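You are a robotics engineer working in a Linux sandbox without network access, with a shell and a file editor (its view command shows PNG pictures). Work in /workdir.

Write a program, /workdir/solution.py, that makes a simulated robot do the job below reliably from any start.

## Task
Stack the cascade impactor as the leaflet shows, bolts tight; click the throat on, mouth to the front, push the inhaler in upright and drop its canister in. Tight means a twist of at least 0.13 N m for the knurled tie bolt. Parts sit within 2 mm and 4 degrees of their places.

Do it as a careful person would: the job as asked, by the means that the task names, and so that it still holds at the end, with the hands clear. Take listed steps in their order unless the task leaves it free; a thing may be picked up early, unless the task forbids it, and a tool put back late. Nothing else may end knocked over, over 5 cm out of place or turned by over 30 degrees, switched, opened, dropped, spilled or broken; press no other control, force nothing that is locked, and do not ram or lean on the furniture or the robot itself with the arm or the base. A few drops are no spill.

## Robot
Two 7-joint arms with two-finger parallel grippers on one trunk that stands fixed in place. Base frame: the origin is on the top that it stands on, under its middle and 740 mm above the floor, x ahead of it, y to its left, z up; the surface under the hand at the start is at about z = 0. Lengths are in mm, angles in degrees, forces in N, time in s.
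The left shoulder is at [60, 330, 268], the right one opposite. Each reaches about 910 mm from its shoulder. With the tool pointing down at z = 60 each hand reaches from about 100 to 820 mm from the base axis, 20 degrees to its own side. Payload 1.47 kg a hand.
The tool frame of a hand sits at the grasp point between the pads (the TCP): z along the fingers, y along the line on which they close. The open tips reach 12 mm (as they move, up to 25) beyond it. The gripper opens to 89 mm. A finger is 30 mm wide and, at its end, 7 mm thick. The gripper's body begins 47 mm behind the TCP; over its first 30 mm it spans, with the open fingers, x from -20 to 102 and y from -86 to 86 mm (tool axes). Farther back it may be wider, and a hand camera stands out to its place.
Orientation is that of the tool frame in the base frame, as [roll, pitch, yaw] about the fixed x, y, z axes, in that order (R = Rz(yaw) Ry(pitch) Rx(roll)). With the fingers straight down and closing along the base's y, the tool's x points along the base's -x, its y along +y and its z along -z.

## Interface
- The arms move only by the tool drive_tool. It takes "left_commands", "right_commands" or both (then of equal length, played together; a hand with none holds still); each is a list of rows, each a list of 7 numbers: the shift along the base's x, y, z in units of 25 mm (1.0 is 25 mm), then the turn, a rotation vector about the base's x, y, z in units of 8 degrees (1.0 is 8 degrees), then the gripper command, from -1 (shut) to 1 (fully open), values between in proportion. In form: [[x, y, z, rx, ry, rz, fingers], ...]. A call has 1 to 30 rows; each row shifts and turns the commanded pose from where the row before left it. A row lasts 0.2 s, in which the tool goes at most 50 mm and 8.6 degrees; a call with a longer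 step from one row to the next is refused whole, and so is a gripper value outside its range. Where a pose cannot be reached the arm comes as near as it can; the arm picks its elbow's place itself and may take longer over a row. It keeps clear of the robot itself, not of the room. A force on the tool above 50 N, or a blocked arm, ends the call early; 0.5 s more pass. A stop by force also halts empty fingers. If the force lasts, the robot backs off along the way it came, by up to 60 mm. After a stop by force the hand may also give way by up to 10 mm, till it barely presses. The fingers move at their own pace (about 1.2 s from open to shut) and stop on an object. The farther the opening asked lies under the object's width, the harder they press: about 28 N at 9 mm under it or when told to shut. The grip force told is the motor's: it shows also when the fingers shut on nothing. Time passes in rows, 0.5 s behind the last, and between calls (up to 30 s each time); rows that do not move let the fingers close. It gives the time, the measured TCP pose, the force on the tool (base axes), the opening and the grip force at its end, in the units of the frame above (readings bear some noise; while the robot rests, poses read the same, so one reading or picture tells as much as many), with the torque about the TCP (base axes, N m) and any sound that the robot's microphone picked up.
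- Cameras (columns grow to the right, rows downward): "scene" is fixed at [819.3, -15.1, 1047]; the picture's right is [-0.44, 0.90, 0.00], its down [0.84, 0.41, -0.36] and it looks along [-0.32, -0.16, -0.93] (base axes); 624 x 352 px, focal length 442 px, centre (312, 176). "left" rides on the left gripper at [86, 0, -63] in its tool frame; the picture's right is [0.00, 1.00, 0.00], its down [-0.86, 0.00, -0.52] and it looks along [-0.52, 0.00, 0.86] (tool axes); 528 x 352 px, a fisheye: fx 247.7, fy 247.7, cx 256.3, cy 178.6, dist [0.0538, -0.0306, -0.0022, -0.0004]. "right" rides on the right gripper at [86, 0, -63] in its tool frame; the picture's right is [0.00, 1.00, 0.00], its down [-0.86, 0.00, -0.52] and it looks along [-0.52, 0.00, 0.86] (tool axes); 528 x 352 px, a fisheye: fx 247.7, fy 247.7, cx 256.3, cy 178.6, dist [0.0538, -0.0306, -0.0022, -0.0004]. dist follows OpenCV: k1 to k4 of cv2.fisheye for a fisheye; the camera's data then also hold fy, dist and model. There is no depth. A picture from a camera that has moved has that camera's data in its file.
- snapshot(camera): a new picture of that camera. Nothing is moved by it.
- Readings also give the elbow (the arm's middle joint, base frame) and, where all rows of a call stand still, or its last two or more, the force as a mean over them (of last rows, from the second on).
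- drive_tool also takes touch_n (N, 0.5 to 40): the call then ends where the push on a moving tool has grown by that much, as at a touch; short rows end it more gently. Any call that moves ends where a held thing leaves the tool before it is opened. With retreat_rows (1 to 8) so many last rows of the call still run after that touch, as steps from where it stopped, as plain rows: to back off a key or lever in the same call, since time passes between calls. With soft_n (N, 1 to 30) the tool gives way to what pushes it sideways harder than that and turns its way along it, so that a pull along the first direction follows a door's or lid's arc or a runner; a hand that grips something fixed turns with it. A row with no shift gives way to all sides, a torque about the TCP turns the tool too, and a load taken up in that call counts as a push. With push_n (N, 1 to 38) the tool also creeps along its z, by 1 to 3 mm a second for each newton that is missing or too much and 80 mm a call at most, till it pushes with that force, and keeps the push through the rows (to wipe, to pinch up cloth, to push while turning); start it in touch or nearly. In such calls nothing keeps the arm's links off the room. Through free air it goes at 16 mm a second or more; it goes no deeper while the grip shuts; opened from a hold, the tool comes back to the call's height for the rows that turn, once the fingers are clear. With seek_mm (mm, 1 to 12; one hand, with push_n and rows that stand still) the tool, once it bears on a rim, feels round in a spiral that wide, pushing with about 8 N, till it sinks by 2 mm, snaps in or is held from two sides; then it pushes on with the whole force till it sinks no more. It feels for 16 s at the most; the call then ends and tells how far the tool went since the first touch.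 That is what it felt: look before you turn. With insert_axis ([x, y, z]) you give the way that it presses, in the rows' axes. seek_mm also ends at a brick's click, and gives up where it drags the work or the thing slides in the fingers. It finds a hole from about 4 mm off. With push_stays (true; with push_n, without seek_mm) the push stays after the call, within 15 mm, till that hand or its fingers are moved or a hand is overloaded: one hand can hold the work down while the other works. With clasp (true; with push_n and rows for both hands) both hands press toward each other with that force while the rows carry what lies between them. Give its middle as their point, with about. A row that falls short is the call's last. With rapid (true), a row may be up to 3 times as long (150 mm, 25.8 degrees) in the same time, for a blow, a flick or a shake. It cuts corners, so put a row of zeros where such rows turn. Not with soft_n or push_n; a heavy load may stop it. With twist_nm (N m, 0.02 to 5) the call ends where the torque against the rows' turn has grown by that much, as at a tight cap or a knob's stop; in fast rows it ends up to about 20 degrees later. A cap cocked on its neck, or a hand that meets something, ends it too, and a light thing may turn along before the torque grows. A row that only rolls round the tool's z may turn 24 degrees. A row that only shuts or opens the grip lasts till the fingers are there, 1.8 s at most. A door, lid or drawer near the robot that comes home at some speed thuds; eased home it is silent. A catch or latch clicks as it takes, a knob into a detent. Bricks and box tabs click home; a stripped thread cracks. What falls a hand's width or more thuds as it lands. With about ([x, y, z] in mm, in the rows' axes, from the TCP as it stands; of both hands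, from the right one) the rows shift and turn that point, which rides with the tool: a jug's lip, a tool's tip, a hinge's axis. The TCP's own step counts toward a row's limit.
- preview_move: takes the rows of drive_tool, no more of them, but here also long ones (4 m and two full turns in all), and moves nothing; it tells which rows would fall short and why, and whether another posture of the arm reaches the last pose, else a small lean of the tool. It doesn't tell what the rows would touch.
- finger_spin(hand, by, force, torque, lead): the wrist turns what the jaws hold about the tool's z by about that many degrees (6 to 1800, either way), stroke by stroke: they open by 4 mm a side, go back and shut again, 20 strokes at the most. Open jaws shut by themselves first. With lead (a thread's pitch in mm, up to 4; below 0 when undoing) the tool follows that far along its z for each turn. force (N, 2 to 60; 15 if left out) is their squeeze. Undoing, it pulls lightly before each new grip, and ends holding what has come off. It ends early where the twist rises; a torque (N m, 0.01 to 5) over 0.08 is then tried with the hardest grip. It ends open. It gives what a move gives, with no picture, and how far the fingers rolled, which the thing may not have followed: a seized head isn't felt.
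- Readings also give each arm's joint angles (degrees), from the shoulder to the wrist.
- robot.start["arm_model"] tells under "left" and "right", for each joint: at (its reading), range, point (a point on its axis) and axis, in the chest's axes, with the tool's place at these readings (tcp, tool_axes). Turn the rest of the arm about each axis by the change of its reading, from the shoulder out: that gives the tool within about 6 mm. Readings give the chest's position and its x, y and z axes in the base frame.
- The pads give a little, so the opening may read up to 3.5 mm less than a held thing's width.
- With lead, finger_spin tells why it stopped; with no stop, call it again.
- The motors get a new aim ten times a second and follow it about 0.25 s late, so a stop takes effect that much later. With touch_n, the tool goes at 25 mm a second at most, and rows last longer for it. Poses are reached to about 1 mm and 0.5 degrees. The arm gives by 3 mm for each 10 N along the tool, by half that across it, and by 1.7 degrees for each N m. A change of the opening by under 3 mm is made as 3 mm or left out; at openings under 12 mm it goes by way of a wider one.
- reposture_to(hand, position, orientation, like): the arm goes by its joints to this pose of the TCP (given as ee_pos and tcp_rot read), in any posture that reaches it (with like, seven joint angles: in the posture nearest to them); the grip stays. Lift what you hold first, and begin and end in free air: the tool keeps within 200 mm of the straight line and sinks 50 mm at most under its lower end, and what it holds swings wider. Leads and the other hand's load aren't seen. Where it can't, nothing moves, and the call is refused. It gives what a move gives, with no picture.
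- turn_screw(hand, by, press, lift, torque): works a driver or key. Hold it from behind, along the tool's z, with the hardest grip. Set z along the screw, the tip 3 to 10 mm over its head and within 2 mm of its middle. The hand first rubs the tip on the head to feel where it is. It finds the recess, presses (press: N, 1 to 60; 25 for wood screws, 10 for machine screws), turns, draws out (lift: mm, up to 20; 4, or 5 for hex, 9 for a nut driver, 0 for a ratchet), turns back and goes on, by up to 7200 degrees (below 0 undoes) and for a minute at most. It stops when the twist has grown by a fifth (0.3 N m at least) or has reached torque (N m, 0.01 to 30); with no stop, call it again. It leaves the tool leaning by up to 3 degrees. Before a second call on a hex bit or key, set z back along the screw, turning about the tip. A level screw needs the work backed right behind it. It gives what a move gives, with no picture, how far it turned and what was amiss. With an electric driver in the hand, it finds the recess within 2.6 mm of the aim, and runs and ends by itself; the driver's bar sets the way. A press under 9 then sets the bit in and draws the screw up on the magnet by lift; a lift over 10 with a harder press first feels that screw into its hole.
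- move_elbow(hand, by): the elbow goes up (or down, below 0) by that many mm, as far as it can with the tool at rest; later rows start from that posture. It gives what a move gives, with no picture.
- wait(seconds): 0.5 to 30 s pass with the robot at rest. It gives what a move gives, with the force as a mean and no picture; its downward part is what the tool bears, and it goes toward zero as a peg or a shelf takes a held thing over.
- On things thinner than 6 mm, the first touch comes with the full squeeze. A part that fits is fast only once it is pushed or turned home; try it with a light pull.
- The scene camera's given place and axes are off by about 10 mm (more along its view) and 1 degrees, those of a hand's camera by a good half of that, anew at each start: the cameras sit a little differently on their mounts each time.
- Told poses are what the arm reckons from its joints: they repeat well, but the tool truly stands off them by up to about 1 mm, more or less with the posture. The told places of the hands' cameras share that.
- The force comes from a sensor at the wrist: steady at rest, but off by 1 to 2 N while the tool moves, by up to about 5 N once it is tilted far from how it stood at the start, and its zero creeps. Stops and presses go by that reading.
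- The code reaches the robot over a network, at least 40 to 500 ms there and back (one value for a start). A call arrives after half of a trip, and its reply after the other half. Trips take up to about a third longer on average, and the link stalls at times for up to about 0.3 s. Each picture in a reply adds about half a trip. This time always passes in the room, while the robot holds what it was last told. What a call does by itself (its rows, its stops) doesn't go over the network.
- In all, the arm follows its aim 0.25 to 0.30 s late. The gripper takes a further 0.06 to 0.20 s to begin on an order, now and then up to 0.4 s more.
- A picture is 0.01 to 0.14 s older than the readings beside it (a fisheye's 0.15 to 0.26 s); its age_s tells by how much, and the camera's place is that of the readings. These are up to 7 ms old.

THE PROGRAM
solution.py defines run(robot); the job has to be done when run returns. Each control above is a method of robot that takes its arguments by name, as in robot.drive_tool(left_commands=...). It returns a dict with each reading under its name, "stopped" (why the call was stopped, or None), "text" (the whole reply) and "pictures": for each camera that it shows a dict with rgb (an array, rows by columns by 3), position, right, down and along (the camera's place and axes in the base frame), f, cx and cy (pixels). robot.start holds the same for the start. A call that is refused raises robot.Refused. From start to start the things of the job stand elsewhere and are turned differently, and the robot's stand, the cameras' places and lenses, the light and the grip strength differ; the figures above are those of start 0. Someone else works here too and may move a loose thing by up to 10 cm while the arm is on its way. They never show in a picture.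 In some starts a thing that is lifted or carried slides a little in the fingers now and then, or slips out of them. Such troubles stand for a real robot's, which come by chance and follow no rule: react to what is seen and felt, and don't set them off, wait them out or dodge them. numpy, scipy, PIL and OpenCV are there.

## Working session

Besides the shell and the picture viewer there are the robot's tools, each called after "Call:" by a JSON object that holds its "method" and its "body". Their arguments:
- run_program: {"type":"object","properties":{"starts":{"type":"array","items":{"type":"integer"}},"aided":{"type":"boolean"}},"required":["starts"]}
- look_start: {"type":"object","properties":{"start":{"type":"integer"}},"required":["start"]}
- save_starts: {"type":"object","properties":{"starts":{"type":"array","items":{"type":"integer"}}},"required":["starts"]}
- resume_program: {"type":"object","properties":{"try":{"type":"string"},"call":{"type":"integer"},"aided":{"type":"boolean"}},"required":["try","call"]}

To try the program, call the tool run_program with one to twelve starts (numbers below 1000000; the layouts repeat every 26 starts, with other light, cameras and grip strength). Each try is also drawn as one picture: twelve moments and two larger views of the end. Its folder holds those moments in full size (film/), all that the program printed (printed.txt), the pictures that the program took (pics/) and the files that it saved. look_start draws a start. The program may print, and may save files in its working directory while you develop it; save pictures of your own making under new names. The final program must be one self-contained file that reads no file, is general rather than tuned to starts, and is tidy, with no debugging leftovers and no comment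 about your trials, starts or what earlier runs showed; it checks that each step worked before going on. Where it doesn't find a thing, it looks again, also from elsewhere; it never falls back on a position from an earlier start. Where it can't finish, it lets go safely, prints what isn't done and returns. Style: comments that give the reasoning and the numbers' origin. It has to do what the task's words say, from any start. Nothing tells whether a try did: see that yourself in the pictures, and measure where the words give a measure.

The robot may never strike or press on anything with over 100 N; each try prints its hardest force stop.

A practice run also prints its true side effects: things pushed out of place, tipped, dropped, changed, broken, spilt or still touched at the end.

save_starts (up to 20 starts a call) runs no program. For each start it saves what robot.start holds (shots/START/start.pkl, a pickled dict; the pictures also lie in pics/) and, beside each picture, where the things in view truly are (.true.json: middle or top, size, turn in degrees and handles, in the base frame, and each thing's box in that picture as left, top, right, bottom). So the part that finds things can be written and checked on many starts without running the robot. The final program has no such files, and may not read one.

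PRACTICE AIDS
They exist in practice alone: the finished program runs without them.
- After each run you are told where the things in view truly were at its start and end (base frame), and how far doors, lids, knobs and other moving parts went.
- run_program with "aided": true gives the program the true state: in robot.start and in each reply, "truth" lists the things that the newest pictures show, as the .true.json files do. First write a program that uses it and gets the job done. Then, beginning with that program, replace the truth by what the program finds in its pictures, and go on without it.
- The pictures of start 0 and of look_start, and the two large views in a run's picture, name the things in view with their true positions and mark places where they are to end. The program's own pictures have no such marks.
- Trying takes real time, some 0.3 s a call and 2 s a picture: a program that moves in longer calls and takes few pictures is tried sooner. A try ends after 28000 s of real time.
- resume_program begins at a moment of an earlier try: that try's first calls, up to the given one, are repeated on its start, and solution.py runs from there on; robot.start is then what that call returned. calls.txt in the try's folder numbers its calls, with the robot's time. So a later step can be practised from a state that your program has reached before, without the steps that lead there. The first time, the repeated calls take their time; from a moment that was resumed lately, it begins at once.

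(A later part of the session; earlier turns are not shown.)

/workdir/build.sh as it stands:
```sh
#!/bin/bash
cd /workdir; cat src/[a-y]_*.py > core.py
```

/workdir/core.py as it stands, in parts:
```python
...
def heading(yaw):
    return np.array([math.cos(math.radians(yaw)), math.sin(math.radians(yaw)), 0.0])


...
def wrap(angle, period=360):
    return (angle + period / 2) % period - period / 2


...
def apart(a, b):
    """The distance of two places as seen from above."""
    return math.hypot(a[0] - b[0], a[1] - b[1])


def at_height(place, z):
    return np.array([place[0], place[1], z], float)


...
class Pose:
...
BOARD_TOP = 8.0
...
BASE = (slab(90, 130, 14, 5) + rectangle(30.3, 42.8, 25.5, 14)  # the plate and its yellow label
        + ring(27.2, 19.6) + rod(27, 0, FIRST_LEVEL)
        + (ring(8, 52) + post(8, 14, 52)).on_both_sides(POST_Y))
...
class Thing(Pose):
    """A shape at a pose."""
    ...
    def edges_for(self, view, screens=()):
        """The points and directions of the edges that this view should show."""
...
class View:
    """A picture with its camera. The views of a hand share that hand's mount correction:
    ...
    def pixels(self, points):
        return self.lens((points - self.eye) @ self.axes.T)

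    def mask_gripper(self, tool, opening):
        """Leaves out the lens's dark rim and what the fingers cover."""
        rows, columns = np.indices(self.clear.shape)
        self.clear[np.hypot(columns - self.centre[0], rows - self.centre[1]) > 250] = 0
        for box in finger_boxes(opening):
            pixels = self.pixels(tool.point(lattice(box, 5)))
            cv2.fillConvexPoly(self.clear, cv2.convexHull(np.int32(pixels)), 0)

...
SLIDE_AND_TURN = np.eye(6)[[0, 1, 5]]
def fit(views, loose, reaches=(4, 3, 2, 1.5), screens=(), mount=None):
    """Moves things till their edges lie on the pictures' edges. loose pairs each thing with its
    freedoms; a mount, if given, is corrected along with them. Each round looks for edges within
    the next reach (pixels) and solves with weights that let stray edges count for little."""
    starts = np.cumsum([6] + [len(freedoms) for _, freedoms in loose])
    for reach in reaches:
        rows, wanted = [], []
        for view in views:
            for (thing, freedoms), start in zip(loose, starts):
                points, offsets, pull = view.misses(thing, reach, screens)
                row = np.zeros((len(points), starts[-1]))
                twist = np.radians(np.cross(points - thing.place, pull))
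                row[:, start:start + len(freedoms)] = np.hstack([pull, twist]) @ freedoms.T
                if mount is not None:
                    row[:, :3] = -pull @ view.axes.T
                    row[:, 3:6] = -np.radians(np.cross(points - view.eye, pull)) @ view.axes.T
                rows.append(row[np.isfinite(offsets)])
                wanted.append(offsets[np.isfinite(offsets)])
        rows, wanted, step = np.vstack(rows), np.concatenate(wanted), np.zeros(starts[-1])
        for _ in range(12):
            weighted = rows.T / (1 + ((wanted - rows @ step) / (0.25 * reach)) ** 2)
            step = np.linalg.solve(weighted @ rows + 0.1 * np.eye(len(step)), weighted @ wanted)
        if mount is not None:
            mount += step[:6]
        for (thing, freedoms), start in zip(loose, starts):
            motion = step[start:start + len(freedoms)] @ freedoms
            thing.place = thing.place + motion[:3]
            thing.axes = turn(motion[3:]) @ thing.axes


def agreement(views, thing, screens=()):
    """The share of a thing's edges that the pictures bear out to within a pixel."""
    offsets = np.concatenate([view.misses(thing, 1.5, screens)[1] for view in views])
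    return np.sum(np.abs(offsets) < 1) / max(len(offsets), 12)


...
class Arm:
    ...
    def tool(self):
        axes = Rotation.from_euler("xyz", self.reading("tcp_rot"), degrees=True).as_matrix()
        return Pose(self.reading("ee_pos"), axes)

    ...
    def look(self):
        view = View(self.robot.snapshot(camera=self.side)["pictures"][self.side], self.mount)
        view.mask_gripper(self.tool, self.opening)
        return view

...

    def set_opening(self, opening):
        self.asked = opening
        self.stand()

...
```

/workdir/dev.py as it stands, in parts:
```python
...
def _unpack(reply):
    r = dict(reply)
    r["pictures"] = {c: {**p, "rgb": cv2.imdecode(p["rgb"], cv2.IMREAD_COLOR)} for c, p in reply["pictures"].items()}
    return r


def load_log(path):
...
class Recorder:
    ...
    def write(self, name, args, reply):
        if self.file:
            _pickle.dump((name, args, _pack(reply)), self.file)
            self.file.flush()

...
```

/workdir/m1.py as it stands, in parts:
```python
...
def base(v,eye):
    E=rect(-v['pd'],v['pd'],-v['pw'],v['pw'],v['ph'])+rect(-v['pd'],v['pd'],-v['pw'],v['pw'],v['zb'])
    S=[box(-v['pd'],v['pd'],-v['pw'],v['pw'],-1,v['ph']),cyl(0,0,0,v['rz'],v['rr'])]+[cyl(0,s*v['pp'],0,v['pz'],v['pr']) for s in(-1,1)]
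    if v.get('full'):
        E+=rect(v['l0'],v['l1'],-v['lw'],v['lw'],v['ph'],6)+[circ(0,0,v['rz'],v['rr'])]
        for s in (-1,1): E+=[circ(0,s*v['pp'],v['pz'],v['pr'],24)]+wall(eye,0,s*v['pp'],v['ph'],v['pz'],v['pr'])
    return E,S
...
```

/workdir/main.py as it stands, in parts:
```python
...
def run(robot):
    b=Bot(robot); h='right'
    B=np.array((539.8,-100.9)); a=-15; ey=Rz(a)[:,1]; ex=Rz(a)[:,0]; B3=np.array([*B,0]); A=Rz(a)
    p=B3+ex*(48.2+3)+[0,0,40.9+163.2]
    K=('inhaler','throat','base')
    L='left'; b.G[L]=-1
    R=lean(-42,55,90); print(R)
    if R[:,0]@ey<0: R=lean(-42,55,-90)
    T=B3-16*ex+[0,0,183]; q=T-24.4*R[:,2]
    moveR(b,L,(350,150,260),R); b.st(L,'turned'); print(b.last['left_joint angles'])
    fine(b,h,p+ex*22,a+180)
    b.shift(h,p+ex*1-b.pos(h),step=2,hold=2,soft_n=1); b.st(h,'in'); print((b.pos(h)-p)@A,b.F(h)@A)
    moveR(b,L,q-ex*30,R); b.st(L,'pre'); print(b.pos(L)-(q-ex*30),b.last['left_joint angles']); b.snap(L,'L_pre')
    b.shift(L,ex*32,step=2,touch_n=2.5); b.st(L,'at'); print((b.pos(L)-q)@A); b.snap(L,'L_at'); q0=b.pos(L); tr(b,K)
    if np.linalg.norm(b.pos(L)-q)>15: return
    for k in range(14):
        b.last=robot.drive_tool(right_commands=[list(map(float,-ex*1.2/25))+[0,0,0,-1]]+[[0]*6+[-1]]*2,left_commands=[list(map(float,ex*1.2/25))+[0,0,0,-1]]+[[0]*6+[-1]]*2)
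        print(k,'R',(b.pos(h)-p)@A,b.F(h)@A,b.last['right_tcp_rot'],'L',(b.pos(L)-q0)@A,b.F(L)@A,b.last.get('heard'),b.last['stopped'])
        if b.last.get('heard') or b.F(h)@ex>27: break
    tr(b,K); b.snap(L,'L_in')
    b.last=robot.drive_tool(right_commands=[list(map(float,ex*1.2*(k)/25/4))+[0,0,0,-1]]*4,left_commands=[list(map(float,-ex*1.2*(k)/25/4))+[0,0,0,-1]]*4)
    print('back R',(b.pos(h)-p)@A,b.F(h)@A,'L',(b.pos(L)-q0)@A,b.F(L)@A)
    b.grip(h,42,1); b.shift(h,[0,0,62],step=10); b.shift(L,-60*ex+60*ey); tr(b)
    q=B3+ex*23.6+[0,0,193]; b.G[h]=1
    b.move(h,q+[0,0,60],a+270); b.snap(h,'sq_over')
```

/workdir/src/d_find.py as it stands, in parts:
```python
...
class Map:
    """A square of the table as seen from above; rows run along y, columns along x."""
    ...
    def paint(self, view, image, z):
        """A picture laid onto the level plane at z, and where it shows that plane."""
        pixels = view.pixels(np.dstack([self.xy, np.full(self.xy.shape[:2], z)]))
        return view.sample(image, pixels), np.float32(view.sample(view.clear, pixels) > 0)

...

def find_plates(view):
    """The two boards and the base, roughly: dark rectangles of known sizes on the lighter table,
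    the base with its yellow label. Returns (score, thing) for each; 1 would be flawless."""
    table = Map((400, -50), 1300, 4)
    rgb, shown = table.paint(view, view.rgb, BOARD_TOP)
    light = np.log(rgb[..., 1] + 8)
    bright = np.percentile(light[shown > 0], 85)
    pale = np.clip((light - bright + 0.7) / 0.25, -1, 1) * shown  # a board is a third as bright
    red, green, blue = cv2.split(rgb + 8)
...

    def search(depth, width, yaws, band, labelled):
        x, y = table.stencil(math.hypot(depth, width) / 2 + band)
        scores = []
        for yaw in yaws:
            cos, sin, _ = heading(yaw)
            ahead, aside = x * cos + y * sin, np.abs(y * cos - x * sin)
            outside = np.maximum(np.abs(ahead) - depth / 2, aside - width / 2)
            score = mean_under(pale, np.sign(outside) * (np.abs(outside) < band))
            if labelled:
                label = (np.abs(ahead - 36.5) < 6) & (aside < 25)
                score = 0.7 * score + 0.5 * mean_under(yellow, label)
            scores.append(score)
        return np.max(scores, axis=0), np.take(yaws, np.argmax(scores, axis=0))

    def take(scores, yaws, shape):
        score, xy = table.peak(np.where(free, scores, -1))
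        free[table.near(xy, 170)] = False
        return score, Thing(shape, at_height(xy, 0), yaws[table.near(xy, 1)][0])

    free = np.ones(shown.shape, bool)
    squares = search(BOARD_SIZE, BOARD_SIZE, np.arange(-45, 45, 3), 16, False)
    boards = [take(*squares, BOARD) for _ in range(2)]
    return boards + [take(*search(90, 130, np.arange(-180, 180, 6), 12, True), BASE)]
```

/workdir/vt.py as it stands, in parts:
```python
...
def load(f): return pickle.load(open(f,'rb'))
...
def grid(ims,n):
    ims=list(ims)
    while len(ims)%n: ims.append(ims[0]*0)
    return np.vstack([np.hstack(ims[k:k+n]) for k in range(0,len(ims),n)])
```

Call:
{"method": "run_program", "body": {"starts": [0,6,11,17,28,39,50,77]}}

```text
start 0: the program ran to its end; ended at 58 s after 28 calls; force stops 0; side effects: none; picture: runs/018_start0/film.png
truly, at the start (base frame, mm): impactor base middle [529.0, -98.0, 26.0], turned 75.0 degrees; black filter cassette middle [624.0, 190.0, 14.0], turned 95.0 degrees; purple impactor stage middle [448.0, -441.0, 19.0], turned 95.0 degrees; collection cup middle [629.0, 122.0, 14.0], turned 95.0 degrees; blue impactor stage middle [535.0, -433.0, 19.0], turned 95.0 degrees; collection cup middle [635.0, 55.0, 14.0], turned 95.0 degrees; green impactor stage middle [440.0, -355.0, 19.0], turned 95.0 degrees; collection cup middle [606.0, -256.0, 14.0], turned 95.0 degrees; yellow impactor stage middle [520.0, -262.0, 19.0], turned 95.0 degrees; collection cup middle [614.0, -340.0, 14.0], turned 95.0 degrees; orange impactor stage middle [433.0, -270.0, 19.0], turned 95.0 degrees; collection cup middle [621.0, -425.0, 14.0], turned 95.0 degrees; red impactor stage middle [527.0, -348.0, 19.0], turned 95.0 degrees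; inlet cone middle [459.0, 77.0, 26.0], turned 95.0 degrees; test inhaler middle [557.0, 61.0, 36.0], turned 95.0 degrees; test canister middle [553.0, 158.0, 36.0], turned 95.0 degrees
truly, at the end (base frame, mm): impactor base middle [529.0, -98.0, 26.0], turned 75.0 degrees; black filter cassette middle [624.0, 190.0, 14.0], turned 95.0 degrees; purple impactor stage middle [448.0, -441.0, 19.0], turned 95.0 degrees; collection cup middle [629.0, 122.0, 14.0], turned 95.0 degrees; blue impactor stage middle [535.0, -433.0, 19.0], turned 95.0 degrees; collection cup middle [635.0, 55.0, 14.0], turned 95.0 degrees; green impactor stage middle [440.0, -355.0, 19.0], turned 95.0 degrees; collection cup middle [606.0, -256.0, 14.0], turned 95.0 degrees; yellow impactor stage middle [520.0, -262.0, 19.0], turned 95.0 degrees; collection cup middle [614.0, -340.0, 14.0], turned 95.0 degrees; orange impactor stage middle [433.0, -270.0, 19.0], turned 95.0 degrees; collection cup middle [621.0, -425.0, 14.0], turned 95.0 degrees; red impactor stage middle [527.0, -348.0, 19.0], turned 95.0 degrees; inlet cone middle [459.0, 77.0, 26.0], turned 95.0 degrees; test inhaler middle [557.0, 61.0, 36.0], turned 95.0 degrees; test canister middle [553.0, 158.0, 36.0], turned 95.0 degrees
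l -110 -109.6; l 0 0.2; l 110 109.3; l 70 73.3; l -70 -56.4; r 110 -108.7; r 0 0.7; r -110 110.4; r -70 63.0; r 70 -69.7; calls 28 clock 57.1 real 51 cpu 1

start 6: the program ran to its end; ended at 54 s after 29 calls; force stops 0; side effects: none; picture: runs/018_start6/film.png
truly, at the start (base frame, mm): impactor base middle [361.0, -99.0, 26.0], turned 138.0 degrees; black filter cassette middle [242.0, 154.0, 14.0], turned 135.0 degrees; purple impactor stage middle [550.0, -414.0, 19.0], turned 132.0 degrees; collection cup middle [290.0, 106.0, 14.0], turned 135.0 degrees; blue impactor stage middle [615.0, -356.0, 19.0], turned 132.0 degrees; collection cup middle [338.0, 58.0, 14.0], turned 135.0 degrees; green impactor stage middle [492.0, -350.0, 19.0], turned 132.0 degrees; collection cup middle [564.0, -171.0, 14.0], turned 132.0 degrees; yellow impactor stage middle [499.0, -228.0, 19.0], turned 132.0 degrees; collection cup middle [621.0, -234.0, 14.0], turned 132.0 degrees; orange impactor stage middle [435.0, -287.0, 19.0], turned 132.0 degrees; collection cup middle [678.0, -297.0, 14.0], turned 132.0 degrees; red impactor stage middle [557.0, -292.0, 19.0], turned 132.0 degrees; inlet cone middle [190.0, -39.0, 26.0], turned 135.0 degrees; test inhaler middle [274.0, 13.0, 36.0], turned 135.0 degrees; test canister middle [209.0, 84.0, 36.0], turned 135.0 degrees
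truly, at the end (base frame, mm): impactor base middle [361.0, -99.0, 26.0], turned 138.0 degrees; black filter cassette middle [242.0, 154.0, 14.0], turned 135.0 degrees; purple impactor stage middle [550.0, -414.0, 19.0], turned 132.0 degrees; collection cup middle [290.0, 106.0, 14.0], turned 135.0 degrees; blue impactor stage middle [615.0, -356.0, 19.0], turned 132.0 degrees; collection cup middle [338.0, 58.0, 14.0], turned 135.0 degrees; green impactor stage middle [492.0, -350.0, 19.0], turned 132.0 degrees; collection cup middle [564.0, -171.0, 14.0], turned 132.0 degrees; yellow impactor stage middle [499.0, -228.0, 19.0], turned 132.0 degrees; collection cup middle [621.0, -234.0, 14.0], turned 132.0 degrees; orange impactor stage middle [435.0, -287.0, 19.0], turned 132.0 degrees; collection cup middle [678.0, -297.0, 14.0], turned 132.0 degrees; red impactor stage middle [557.0, -292.0, 19.0], turned 132.0 degrees; inlet cone middle [190.0, -39.0, 26.0], turned 135.0 degrees; test inhaler middle [274.0, 13.0, 36.0], turned 135.0 degrees; test canister middle [209.0, 84.0, 36.0], turned 135.0 degrees
l -110 -118.1; l 0 -19.7; l 110 74.3; l 70 44.3; l -70 -82.9; r -110 115.8; r 0 9.3; r 110 -90.0; r 70 -62.6; r -70 74.1; calls 29 clock 53.6 real 51 cpu 1

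start 11: the program ran to its end; ended at 58 s after 28 calls; force stops 0; side effects: none; picture: runs/018_start11/film.png
truly, at the start (base frame, mm): impactor base middle [380.0, -105.0, 26.0], turned 149.0 degrees; black filter cassette middle [244.0, 155.0, 14.0], turned 134.0 degrees; purple impactor stage middle [552.0, -425.0, 19.0], turned 139.0 degrees; collection cup middle [292.0, 106.0, 14.0], turned 134.0 degrees; blue impactor stage middle [609.0, -360.0, 19.0], turned 139.0 degrees; collection cup middle [339.0, 57.0, 14.0], turned 134.0 degrees; green impactor stage middle [487.0, -368.0, 19.0], turned 139.0 degrees; collection cup middle [538.0, -181.0, 14.0], turned 139.0 degrees; yellow impactor stage middle [479.0, -246.0, 19.0], turned 139.0 degrees; collection cup middle [601.0, -237.0, 14.0], turned 139.0 degrees; orange impactor stage middle [422.0, -312.0, 19.0], turned 139.0 degrees; collection cup middle [665.0, -293.0, 14.0], turned 139.0 degrees; red impactor stage middle [544.0, -303.0, 19.0], turned 139.0 degrees; inlet cone middle [189.0, -37.0, 26.0], turned 134.0 degrees; test inhaler middle [275.0, 13.0, 36.0], turned 134.0 degrees; test canister middle [210.0, 86.0, 36.0], turned 134.0 degrees
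truly, at the end (base frame, mm): impactor base middle [380.0, -105.0, 26.0], turned 149.0 degrees; black filter cassette middle [244.0, 155.0, 14.0], turned 134.0 degrees; purple impactor stage middle [552.0, -425.0, 19.0], turned 139.0 degrees; collection cup middle [292.0, 106.0, 14.0], turned 134.0 degrees; blue impactor stage middle [609.0, -360.0, 19.0], turned 139.0 degrees; collection cup middle [339.0, 57.0, 14.0], turned 134.0 degrees; green impactor stage middle [487.0, -368.0, 19.0], turned 139.0 degrees; collection cup middle [538.0, -181.0, 14.0], turned 139.0 degrees; yellow impactor stage middle [479.0, -246.0, 19.0], turned 139.0 degrees; collection cup middle [601.0, -237.0, 14.0], turned 139.0 degrees; orange impactor stage middle [422.0, -312.0, 19.0], turned 139.0 degrees; collection cup middle [665.0, -293.0, 14.0], turned 139.0 degrees; red impactor stage middle [544.0, -303.0, 19.0], turned 139.0 degrees; inlet cone middle [189.0, -37.0, 26.0], turned 134.0 degrees; test inhaler middle [275.0, 13.0, 36.0], turned 134.0 degrees; test canister middle [210.0, 86.0, 36.0], turned 134.0 degrees
l -110 -123.3; l 0 -29.0; l 110 64.1; l 70 34.4; l -70 -92.3; r -110 110.8; r 0 0.8; r 110 -108.5; r 70 -74.1; r -70 59.2; calls 28 clock 57.1 real 55 cpu 1

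start 17: the program ran to its end; ended at 54 s after 28 calls; force stops 0; side effects: none; picture: runs/018_start17/film.png
truly, at the start (base frame, mm): impactor base middle [520.0, 15.0, 26.0], turned 104.0 degrees; black filter cassette middle [590.0, 286.0, 14.0], turned 91.0 degrees; purple impactor stage middle [457.0, -321.0, 19.0], turned 92.0 degrees; collection cup middle [591.0, 218.0, 14.0], turned 91.0 degrees; blue impactor stage middle [544.0, -319.0, 19.0], turned 92.0 degrees; collection cup middle [593.0, 150.0, 14.0], turned 91.0 degrees; green impactor stage middle [454.0, -236.0, 19.0], turned 92.0 degrees; collection cup middle [625.0, -145.0, 14.0], turned 92.0 degrees; yellow impactor stage middle [538.0, -147.0, 19.0], turned 92.0 degrees; collection cup middle [628.0, -230.0, 14.0], turned 92.0 degrees; orange impactor stage middle [451.0, -150.0, 19.0], turned 92.0 degrees; collection cup middle [631.0, -315.0, 14.0], turned 92.0 degrees; red impactor stage middle [541.0, -233.0, 19.0], turned 92.0 degrees; inlet cone middle [419.0, 182.0, 26.0], turned 91.0 degrees; test inhaler middle [516.0, 161.0, 36.0], turned 91.0 degrees; test canister middle [517.0, 259.0, 36.0], turned 91.0 degrees
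truly, at the end (base frame, mm): impactor base middle [520.0, 15.0, 26.0], turned 104.0 degrees; black filter cassette middle [590.0, 286.0, 14.0], turned 91.0 degrees; purple impactor stage middle [457.0, -321.0, 19.0], turned 92.0 degrees; collection cup middle [591.0, 218.0, 14.0], turned 91.0 degrees; blue impactor stage middle [544.0, -319.0, 19.0], turned 92.0 degrees; collection cup middle [593.0, 150.0, 14.0], turned 91.0 degrees; green impactor stage middle [454.0, -236.0, 19.0], turned 92.0 degrees; collection cup middle [625.0, -145.0, 14.0], turned 92.0 degrees; yellow impactor stage middle [538.0, -147.0, 19.0], turned 92.0 degrees; collection cup middle [628.0, -230.0, 14.0], turned 92.0 degrees; orange impactor stage middle [451.0, -150.0, 19.0], turned 92.0 degrees; collection cup middle [631.0, -315.0, 14.0], turned 92.0 degrees; red impactor stage middle [541.0, -233.0, 19.0], turned 92.0 degrees; inlet cone middle [419.0, 182.0, 26.0], turned 91.0 degrees; test inhaler middle [516.0, 161.0, 36.0], turned 91.0 degrees; test canister middle [517.0, 259.0, 36.0], turned 91.0 degrees
l -110 -107.0; l 0 2.1; l 110 110.8; l 70 67.6; l -70 -64.6; r 110 -110.6; r 0 -0.2; r -110 109.1; r -70 66.6; r 70 -65.2; calls 28 clock 53.5 real 53 cpu 1

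start 28: the program ran to its end; ended at 56 s after 29 calls; force stops 0; side effects: none; picture: runs/018_start28/film.png
truly, at the start (base frame, mm): impactor base middle [504.0, -92.0, 26.0], turned 56.0 degrees; black filter cassette middle [616.0, 189.0, 14.0], turned 93.0 degrees; purple impactor stage middle [433.0, -428.0, 19.0], turned 87.0 degrees; collection cup middle [620.0, 121.0, 14.0], turned 93.0 degrees; blue impactor stage middle [520.0, -433.0, 19.0], turned 87.0 degrees; collection cup middle [623.0, 53.0, 14.0], turned 93.0 degrees; green impactor stage middle [438.0, -342.0, 19.0], turned 87.0 degrees; collection cup middle [617.0, -267.0, 14.0], turned 87.0 degrees; yellow impactor stage middle [530.0, -261.0, 19.0], turned 87.0 degrees; collection cup middle [612.0, -352.0, 14.0], turned 87.0 degrees; orange impactor stage middle [443.0, -256.0, 19.0], turned 87.0 degrees; collection cup middle [607.0, -437.0, 14.0], turned 87.0 degrees; red impactor stage middle [525.0, -347.0, 19.0], turned 87.0 degrees; inlet cone middle [449.0, 80.0, 26.0], turned 93.0 degrees; test inhaler middle [546.0, 62.0, 36.0], turned 93.0 degrees; test canister middle [545.0, 159.0, 36.0], turned 93.0 degrees
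truly, at the end (base frame, mm): impactor base middle [504.0, -92.0, 26.0], turned 56.0 degrees; black filter cassette middle [616.0, 189.0, 14.0], turned 93.0 degrees; purple impactor stage middle [433.0, -428.0, 19.0], turned 87.0 degrees; collection cup middle [620.0, 121.0, 14.0], turned 93.0 degrees; blue impactor stage middle [520.0, -433.0, 19.0], turned 87.0 degrees; collection cup middle [623.0, 53.0, 14.0], turned 93.0 degrees; green impactor stage middle [438.0, -342.0, 19.0], turned 87.0 degrees; collection cup middle [617.0, -267.0, 14.0], turned 87.0 degrees; yellow impactor stage middle [530.0, -261.0, 19.0], turned 87.0 degrees; collection cup middle [612.0, -352.0, 14.0], turned 87.0 degrees; orange impactor stage middle [443.0, -256.0, 19.0], turned 87.0 degrees; collection cup middle [607.0, -437.0, 14.0], turned 87.0 degrees; red impactor stage middle [525.0, -347.0, 19.0], turned 87.0 degrees; inlet cone middle [449.0, 80.0, 26.0], turned 93.0 degrees; test inhaler middle [546.0, 62.0, 36.0], turned 93.0 degrees; test canister middle [545.0, 159.0, 36.0], turned 93.0 degrees
l -110 -109.6; l 0 0.1; l 110 109.4; l 70 73.8; l -70 -56.2; r -110 108.9; r 0 -0.2; r 110 -110.5; r 70 -60.1; r -70 73.5; calls 29 clock 56.0 real 51 cpu 1

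start 39: the program ran to its end; ended at 60 s after 29 calls; force stops 0; side effects: none; picture: runs/018_start39/film.png
truly, at the start (base frame, mm): impactor base middle [536.0, -55.0, 26.0], turned 58.0 degrees; black filter cassette middle [596.0, 241.0, 14.0], turned 91.0 degrees; purple impactor stage middle [463.0, -392.0, 19.0], turned 97.0 degrees; collection cup middle [598.0, 173.0, 14.0], turned 91.0 degrees; blue impactor stage middle [549.0, -381.0, 19.0], turned 97.0 degrees; collection cup middle [599.0, 105.0, 14.0], turned 91.0 degrees; green impactor stage middle [452.0, -306.0, 19.0], turned 97.0 degrees; collection cup middle [615.0, -200.0, 14.0], turned 97.0 degrees; yellow impactor stage middle [528.0, -210.0, 19.0], turned 97.0 degrees; collection cup middle [625.0, -285.0, 14.0], turned 97.0 degrees; orange impactor stage middle [442.0, -221.0, 19.0], turned 97.0 degrees; collection cup middle [636.0, -369.0, 14.0], turned 97.0 degrees; red impactor stage middle [539.0, -295.0, 19.0], turned 97.0 degrees; inlet cone middle [426.0, 137.0, 26.0], turned 91.0 degrees; test inhaler middle [522.0, 117.0, 36.0], turned 91.0 degrees; test canister middle [524.0, 214.0, 36.0], turned 91.0 degrees
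truly, at the end (base frame, mm): impactor base middle [536.0, -55.0, 26.0], turned 58.0 degrees; black filter cassette middle [596.0, 241.0, 14.0], turned 91.0 degrees; purple impactor stage middle [463.0, -392.0, 19.0], turned 97.0 degrees; collection cup middle [598.0, 173.0, 14.0], turned 91.0 degrees; blue impactor stage middle [549.0, -381.0, 19.0], turned 97.0 degrees; collection cup middle [599.0, 105.0, 14.0], turned 91.0 degrees; green impactor stage middle [452.0, -306.0, 19.0], turned 97.0 degrees; collection cup middle [615.0, -200.0, 14.0], turned 97.0 degrees; yellow impactor stage middle [528.0, -210.0, 19.0], turned 97.0 degrees; collection cup middle [625.0, -285.0, 14.0], turned 97.0 degrees; orange impactor stage middle [442.0, -221.0, 19.0], turned 97.0 degrees; collection cup middle [636.0, -369.0, 14.0], turned 97.0 degrees; red impactor stage middle [539.0, -295.0, 19.0], turned 97.0 degrees; inlet cone middle [426.0, 137.0, 26.0], turned 91.0 degrees; test inhaler middle [522.0, 117.0, 36.0], turned 91.0 degrees; test canister middle [524.0, 214.0, 36.0], turned 91.0 degrees
l -110 -109.5; l 0 0.7; l 110 110.1; l 70 70.2; l -70 -59.9; r -110 109.4; r 0 -0.9; r 110 -110.3; r 70 -56.1; r -70 74.8; calls 29 clock 59.1 real 56 cpu 1

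start 50: the program ran to its end; ended at 53 s after 29 calls; force stops 0; side effects: none; picture: runs/018_start50/film.png
truly, at the start (base frame, mm): impactor base middle [492.0, -114.0, 26.0], turned 92.0 degrees; black filter cassette middle [630.0, 191.0, 14.0], turned 97.0 degrees; purple impactor stage middle [448.0, -431.0, 19.0], turned 96.0 degrees; collection cup middle [639.0, 123.0, 14.0], turned 97.0 degrees; blue impactor stage middle [534.0, -421.0, 19.0], turned 96.0 degrees; collection cup middle [647.0, 56.0, 14.0], turned 97.0 degrees; green impactor stage middle [439.0, -345.0, 19.0], turned 96.0 degrees; collection cup middle [603.0, -242.0, 14.0], turned 96.0 degrees; yellow impactor stage middle [516.0, -250.0, 19.0], turned 96.0 degrees; collection cup middle [612.0, -327.0, 14.0], turned 96.0 degrees; orange impactor stage middle [430.0, -259.0, 19.0], turned 96.0 degrees; collection cup middle [621.0, -411.0, 14.0], turned 96.0 degrees; red impactor stage middle [525.0, -336.0, 19.0], turned 96.0 degrees; inlet cone middle [471.0, 69.0, 26.0], turned 97.0 degrees; test inhaler middle [570.0, 59.0, 36.0], turned 97.0 degrees; test canister middle [561.0, 156.0, 36.0], turned 97.0 degrees
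truly, at the end (base frame, mm): impactor base middle [492.0, -114.0, 26.0], turned 92.0 degrees; black filter cassette middle [630.0, 191.0, 14.0], turned 97.0 degrees; purple impactor stage middle [448.0, -431.0, 19.0], turned 96.0 degrees; collection cup middle [639.0, 123.0, 14.0], turned 97.0 degrees; blue impactor stage middle [534.0, -421.0, 19.0], turned 96.0 degrees; collection cup middle [647.0, 56.0, 14.0], turned 97.0 degrees; green impactor stage middle [439.0, -345.0, 19.0], turned 96.0 degrees; collection cup middle [603.0, -242.0, 14.0], turned 96.0 degrees; yellow impactor stage middle [516.0, -250.0, 19.0], turned 96.0 degrees; collection cup middle [612.0, -327.0, 14.0], turned 96.0 degrees; orange impactor stage middle [430.0, -259.0, 19.0], turned 96.0 degrees; collection cup middle [621.0, -411.0, 14.0], turned 96.0 degrees; red impactor stage middle [525.0, -336.0, 19.0], turned 96.0 degrees; inlet cone middle [471.0, 69.0, 26.0], turned 97.0 degrees; test inhaler middle [570.0, 59.0, 36.0], turned 97.0 degrees; test canister middle [561.0, 156.0, 36.0], turned 97.0 degrees
l -110 -110.5; l 0 -1.6; l 110 106.4; l 70 66.9; l -70 -62.3; r -110 109.8; r 0 -0.7; r 110 -109.9; r 70 -61.3; r -70 73.5; calls 29 clock 52.6 real 51 cpu 1

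start 77: the program ran to its end; ended at 52 s after 29 calls; force stops 0; side effects: none; picture: runs/018_start77/film.png
truly, at the start (base frame, mm): impactor base middle [509.0, -116.0, 26.0], turned 108.0 degrees; black filter cassette middle [633.0, 189.0, 14.0], turned 93.0 degrees; purple impactor stage middle [451.0, -432.0, 19.0], turned 90.0 degrees; collection cup middle [636.0, 121.0, 14.0], turned 93.0 degrees; blue impactor stage middle [538.0, -431.0, 19.0], turned 90.0 degrees; collection cup middle [640.0, 53.0, 14.0], turned 93.0 degrees; green impactor stage middle [451.0, -346.0, 19.0], turned 90.0 degrees; collection cup middle [625.0, -260.0, 14.0], turned 90.0 degrees; yellow impactor stage middle [538.0, -259.0, 19.0], turned 90.0 degrees; collection cup middle [625.0, -345.0, 14.0], turned 90.0 degrees; orange impactor stage middle [451.0, -260.0, 19.0], turned 90.0 degrees; collection cup middle [625.0, -430.0, 14.0], turned 90.0 degrees; red impactor stage middle [538.0, -345.0, 19.0], turned 90.0 degrees; inlet cone middle [465.0, 80.0, 26.0], turned 93.0 degrees; test inhaler middle [562.0, 62.0, 36.0], turned 93.0 degrees; test canister middle [561.0, 159.0, 36.0], turned 93.0 degrees
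truly, at the end (base frame, mm): impactor base middle [509.0, -116.0, 26.0], turned 108.0 degrees; black filter cassette middle [633.0, 189.0, 14.0], turned 93.0 degrees; purple impactor stage middle [451.0, -432.0, 19.0], turned 90.0 degrees; collection cup middle [636.0, 121.0, 14.0], turned 93.0 degrees; blue impactor stage middle [538.0, -431.0, 19.0], turned 90.0 degrees; collection cup middle [640.0, 53.0, 14.0], turned 93.0 degrees; green impactor stage middle [451.0, -346.0, 19.0], turned 90.0 degrees; collection cup middle [625.0, -260.0, 14.0], turned 90.0 degrees; yellow impactor stage middle [538.0, -259.0, 19.0], turned 90.0 degrees; collection cup middle [625.0, -345.0, 14.0], turned 90.0 degrees; orange impactor stage middle [451.0, -260.0, 19.0], turned 90.0 degrees; collection cup middle [625.0, -430.0, 14.0], turned 90.0 degrees; red impactor stage middle [538.0, -345.0, 19.0], turned 90.0 degrees; inlet cone middle [465.0, 80.0, 26.0], turned 93.0 degrees; test inhaler middle [562.0, 62.0, 36.0], turned 93.0 degrees; test canister middle [561.0, 159.0, 36.0], turned 93.0 degrees
l -110 -109.2; l 0 -1.2; l 110 106.5; l 70 68.8; l -70 -61.4; r -110 112.2; r 0 2.7; r 110 -104.5; r 70 -55.6; r -70 74.7; calls 29 clock 51.9 real 50 cpu 1
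```

```bash
cd /workdir && cat > dv.py <<'E'
# offline helpers
exec(open('/workdir/core.py').read())
def run(robot): pass
exec(open('/workdir/dev.py').read())
import vt, json, sys, time
def views_of(path):
    """[(side, view, tool, opening, n)]"""
    L=load_log(path); last=_unpack(L[0][2]); M={'left':np.zeros(6),'right':np.zeros(6)}; out=[]
    for n,(name,args,r) in enumerate(L):
        r=_unpack(r); last={**last,**r}
        if name=='snapshot' and args['camera']!='scene':
            s=args['camera']; v=View(r['pictures'][s],M[s])
            v.tool=Pose(last[s+'_ee_pos'],Rotation.from_euler('xyz',last[s+'_tcp_rot'],degrees=True).as_matrix()); v.opening=last[s+'_opening']
            v.mask_gripper(v.tool,v.opening); v.side=s; v.n=n; out.append(v)
    return _unpack(L[0][2]),out
def draw(v,things=(),k=1,screens=(),gain=1.0,crop=None):
    im=cv2.resize(np.clip(v.rgb[:,:,::-1]*gain,0,255).astype('u1'),None,fx=k,fy=k,interpolation=cv2.INTER_CUBIC)
    for t in things:
        P,_=t.edges_for(v,screens)
        for q in v.pixels(P): cv2.circle(im,(int((q[0]+.5)*k),int((q[1]+.5)*k)),0 if k<3 else 1,(255,0,255),-1)
    if crop is not None:
        c=v.pixels(np.array(crop[0],float))*k; w,h=crop[1:]
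        im=cv2.getRectSubPix(im,(w,h),(float(c[0]),float(c[1])))
    return im
E
cat > t3.py <<'E'
exec(open('dv.py').read())
ims=[]
for s in (6,50):
    st,V=views_of(f'runs/018_start{s}/log.pkl')
    ims+= [draw(V[i]) for i in (1,3,6)]
st,V=views_of(f'runs/018_start77/log.pkl'); ims+=[draw(V[i]) for i in (0,4,5)]
cv2.imwrite('v/a.png',vt.grid(ims,3))
E
python3 t3.py
```

```text
(no output)
```

View /workdir/v/a.png

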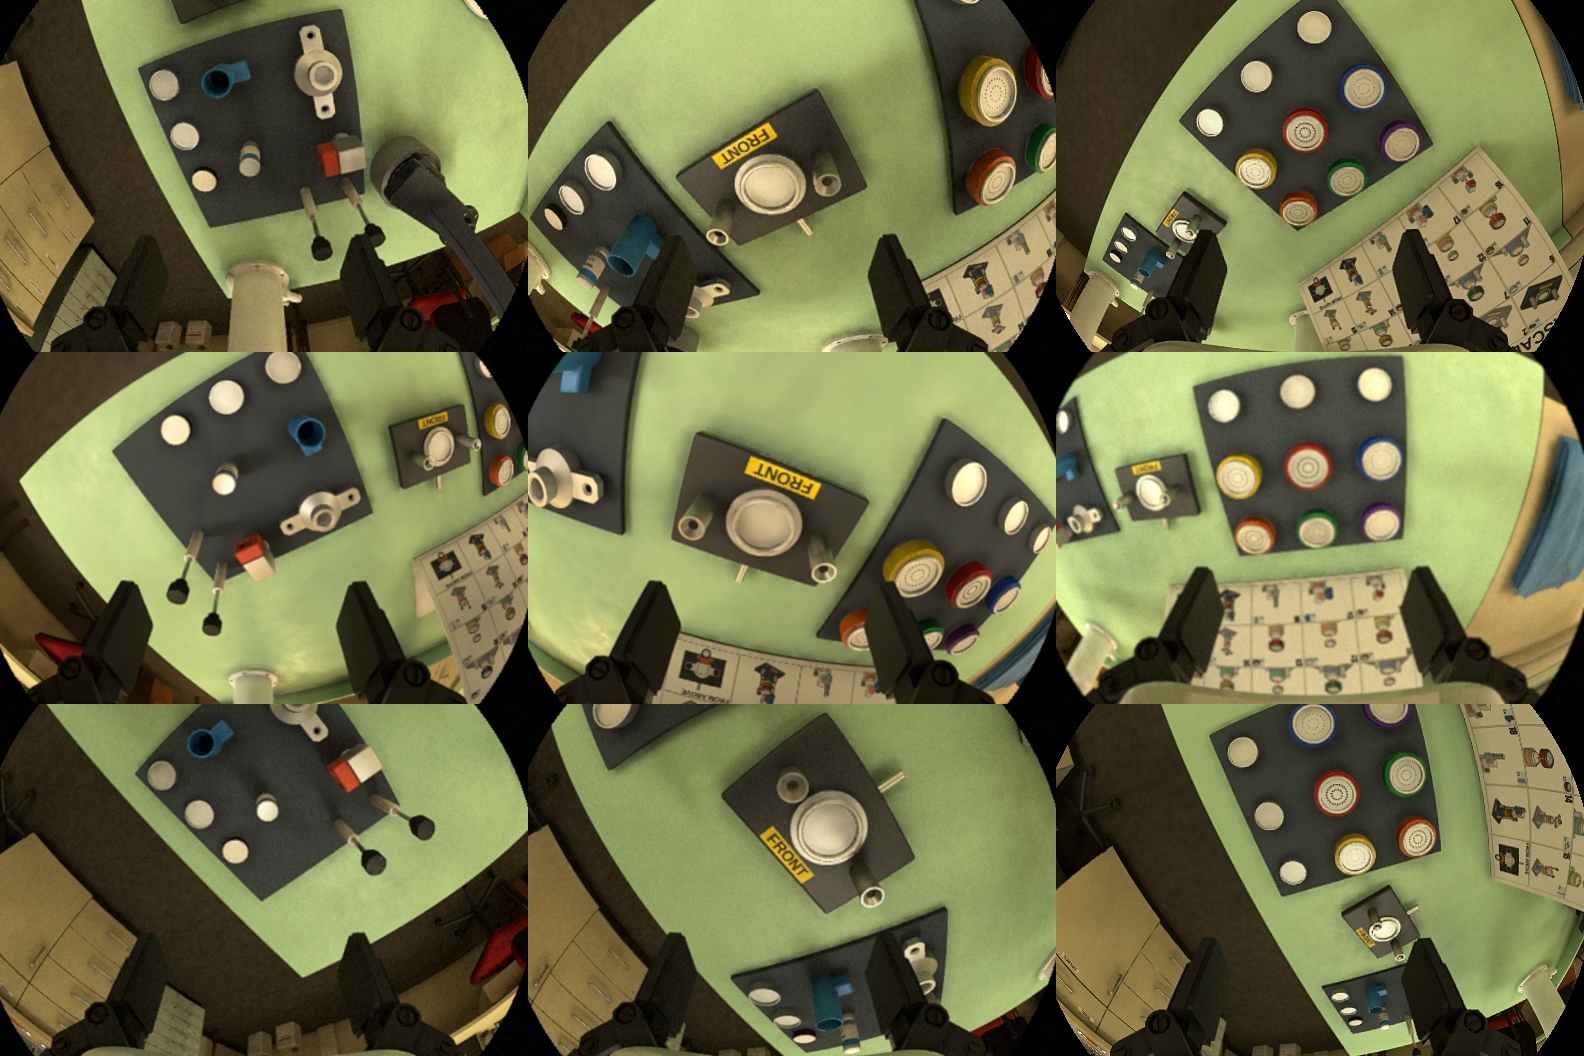

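```bash
cd /workdir && python3 - <<'E'
s=open('src/d_find.py').read()
old=s[s.index('def find_plates'):s.index('    def search(')]
new='''def find_plates(views):
    """The two boards and the base, roughly: dark rectangles of known sizes on the lighter table,
    the base with its yellow label. Returns (score, thing) for each; 1 would be flawless."""
    table = Map((400, -50), 1300, 4)
    pale = yellow = seen = 0
    for view in views:
        rgb, shown = table.paint(view, view.rgb, BOARD_TOP)
        red, green, blue = cv2.split(rgb + 8)
        dimness = np.log(np.percentile(green[shown > 0], 85) / green)
        pale += np.clip((0.7 - dimness) / 0.25, -1, 1) * shown  # a board is a third as bright
        yellow += np.clip(np.minimum(red / 1.15, green) / blue * 2 - 3.2, 0, 1) * (red > green) * shown
        seen += shown
    pale, yellow = pale / np.maximum(seen, 1), yellow / np.maximum(seen, 1)

'''
s=s.replace(old,new).replace("free = np.ones(shown.shape, bool)","free = seen > 0")
open('src/d_find.py','w').write(s)
E
./build.sh; cat >> dv.py <<'E'
def truth_of(s):
    T={}
    for c in ('scene','left','right'):
        for t in json.load(open(f'/workdir/shots/{s%26}/pics/000_{c}.true.json'))['things']: T[(t['name'],tuple(t['centre']))]=t
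    return list(T.values())
def true_base(s):
    b=[t for t in truth_of(s) if 'base' in t['name']][0]
    return Thing(BASE,at_height(np.array(b['centre'])+11*heading(b['yaw']-90),0),b['yaw']-90)
SURV=(0,6,11,17,28,39,50,77)
E
cat > t4.py <<'E'
exec(open('dv.py').read())
ims=[]
for s in SURV:
    st,V=views_of(f'runs/018_start{s}/log.pkl'); tb=true_base(s)
    for W in (V[:5],V[5:]):
        t0=time.time()
        R=find_plates(W[:3]); mid=np.mean([v.tool.place for v in W[:3]],0)
        sc,board=min(R[:2],key=lambda r:apart(r[1].place,mid)); base=R[2][1]
        e0=base.place-tb.place
        m=W[0].mount
        fit(W[:3],[(board,SLIDE_AND_TURN)],(12,8,5,3),mount=m); m1=m.copy()
        fit(W[:3],[(base,SLIDE_AND_TURN)],(5,3,2))
        fit(W,[(board,SLIDE_AND_TURN),(base,SLIDE_AND_TURN)],(8,5,3,2,1.5),mount=m)
        print(s,W[0].side,'%.2f %.2f'%(sc,R[2][0]),e0[:2].round(),m1.round(1),m.round(1),(base.place-tb.place)[:2].round(1),round(wrap(base.yaw-tb.yaw),1),'%.2f %.2f'%(agreement(W,board),agreement(W[3:],base)),'%.1fs'%(time.time()-t0))
        if s in (6,50): ims+=[draw(W[1],[board,base],2),draw(W[3],[board,base],2)]
cv2.imwrite('v/a.png',vt.grid(ims[:4],2))
E
python3 t4.py
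```

```text
0 left 0.47 0.58 [6. 5.] [-0.   3.5  2.  -0.4 -2.3  2.9] [-0.7  2.8  0.7 -0.6 -2.3  3. ] [0.9 1.2] -3.6 0.66 0.87 0.9s
0 right 0.45 0.61 [-450.  609.] [  2.1  -3.4 -13.3  -0.2   0.6   1.3] [  0.5  -1.1 -11.4   0.2   1.1   0.4] [-467.3  604.4] -140.4 0.83 0.00 0.8s
6 left 0.64 0.78 [ 2. -1.] [-0.4 -3.4  7.1  0.2 -0.   1.1] [ 2.8 -3.4 -4.7 -0.3 -0.4  0.5] [0.3 0.7] -0.4 0.55 0.84 0.9s
6 right 0.61 0.67 [ 6. -5.] [  1.   -3.2 -11.6  -0.8   0.    0.3] [  3.2  -2.6 -11.2  -0.6  -0.5   0.4] [-0.2  1. ] -0.5 0.74 0.93 0.9s
11 left 0.58 0.79 [-8.  4.] [-2.4 -0.4 -1.6 -0.7  0.5  0.5] [-2.8  1.7 -8.  -0.6  0.7  0.2] [0.5 0.4] 0.1 0.74 0.81 0.9s
11 right 0.69 0.72 [-4.  4.] [ 3.1  0.5 -3.7  0.2 -0.1 -2.4] [ 1.8  3.3 -2.6  0.7 -0.3 -0.4] [-3.1  0.5] 0.5 0.69 0.64 0.9s
17 left 0.42 0.59 [471. -66.] [ 4.3 -3.4  9.7  0.4  0.6 -0.5] [ 5.3 -3.3  9.3  0.4  0.3  0.1] [470.3 -81.1] -1.9 0.78 0.00 0.8s
17 right 0.63 0.65 [227. 294.] [ 0.5 -0.5  2.8 -0.7  0.   0.2] [-3.3  7.   3.3  0.5  0.7  0. ] [217.6 299.2] 175.2 0.89 0.00 0.8s
28 left 0.57 0.61 [-3. -6.] [ 2.4  0.1  5.2  0.7  0.2 -0.2] [ 3.2 -3.7  2.1  0.1  0.  -0.2] [-0.2  0.2] -0.2 0.78 0.94 0.9s
28 right 0.51 0.63 [-471.  662.] [ 1.4 -2.5 -7.1 -0.4 -2.1  2.1] [-8.   0.5 -9.5 -0.1 -0.3  1. ] [-512.2  658. ] -110.7 0.77 0.00 0.8s
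39 left 0.56 0.52 [-795.  205.] [ 6.7 -5.2 11.2 -1.1 -0.6 -2.4] [-2.  -0.8  9.2 -0.5 -0.   0.3] [-778.3  197.3] 34.5 0.73 0.00 0.8s
39 right 0.47 0.65 [-635.  -99.] [  1.1 -12.9 -11.3  -1.    0.3  -0.8] [  3.7 -10.1  -9.6  -0.4  -0.3   0.1] [-595.3  -89.5] -40.7 0.86 0.88 0.9s
50 left 0.49 0.61 [-477.  666.] [ 5.3  1.5  4.1  0.2  1.3 -2.4] [4.8 2.  3.5 0.2 0.6 0.1] [-464.6  656. ] -90.9 0.73 0.00 0.8s
50 right 0.53 0.76 [-445.  642.] [-0.4  3.2 -7.3 -1.   0.2 -0.4] [-2.3 10.7 -4.8  0.3  0.3  0.3] [-439.9  640. ] -151.2 0.77 0.00 0.8s
77 left 0.68 0.86 [3. 5.] [ 3.2 -6.3 -3.7 -1.   0.5 -2.6] [ 4.3 -4.1 -6.  -0.8  0.3 -2.4] [3.1 0.6] 1.3 0.67 0.51 0.9s
77 right 0.66 0.76 [-1.  1.] [ 0.4 -5.7 -6.6 -0.8 -0.7  1. ] [-2.7 -1.2 -5.9  0.   0.3 -0.4] [-0.2 -0.3] -0.1 0.77 0.87 0.9s
```

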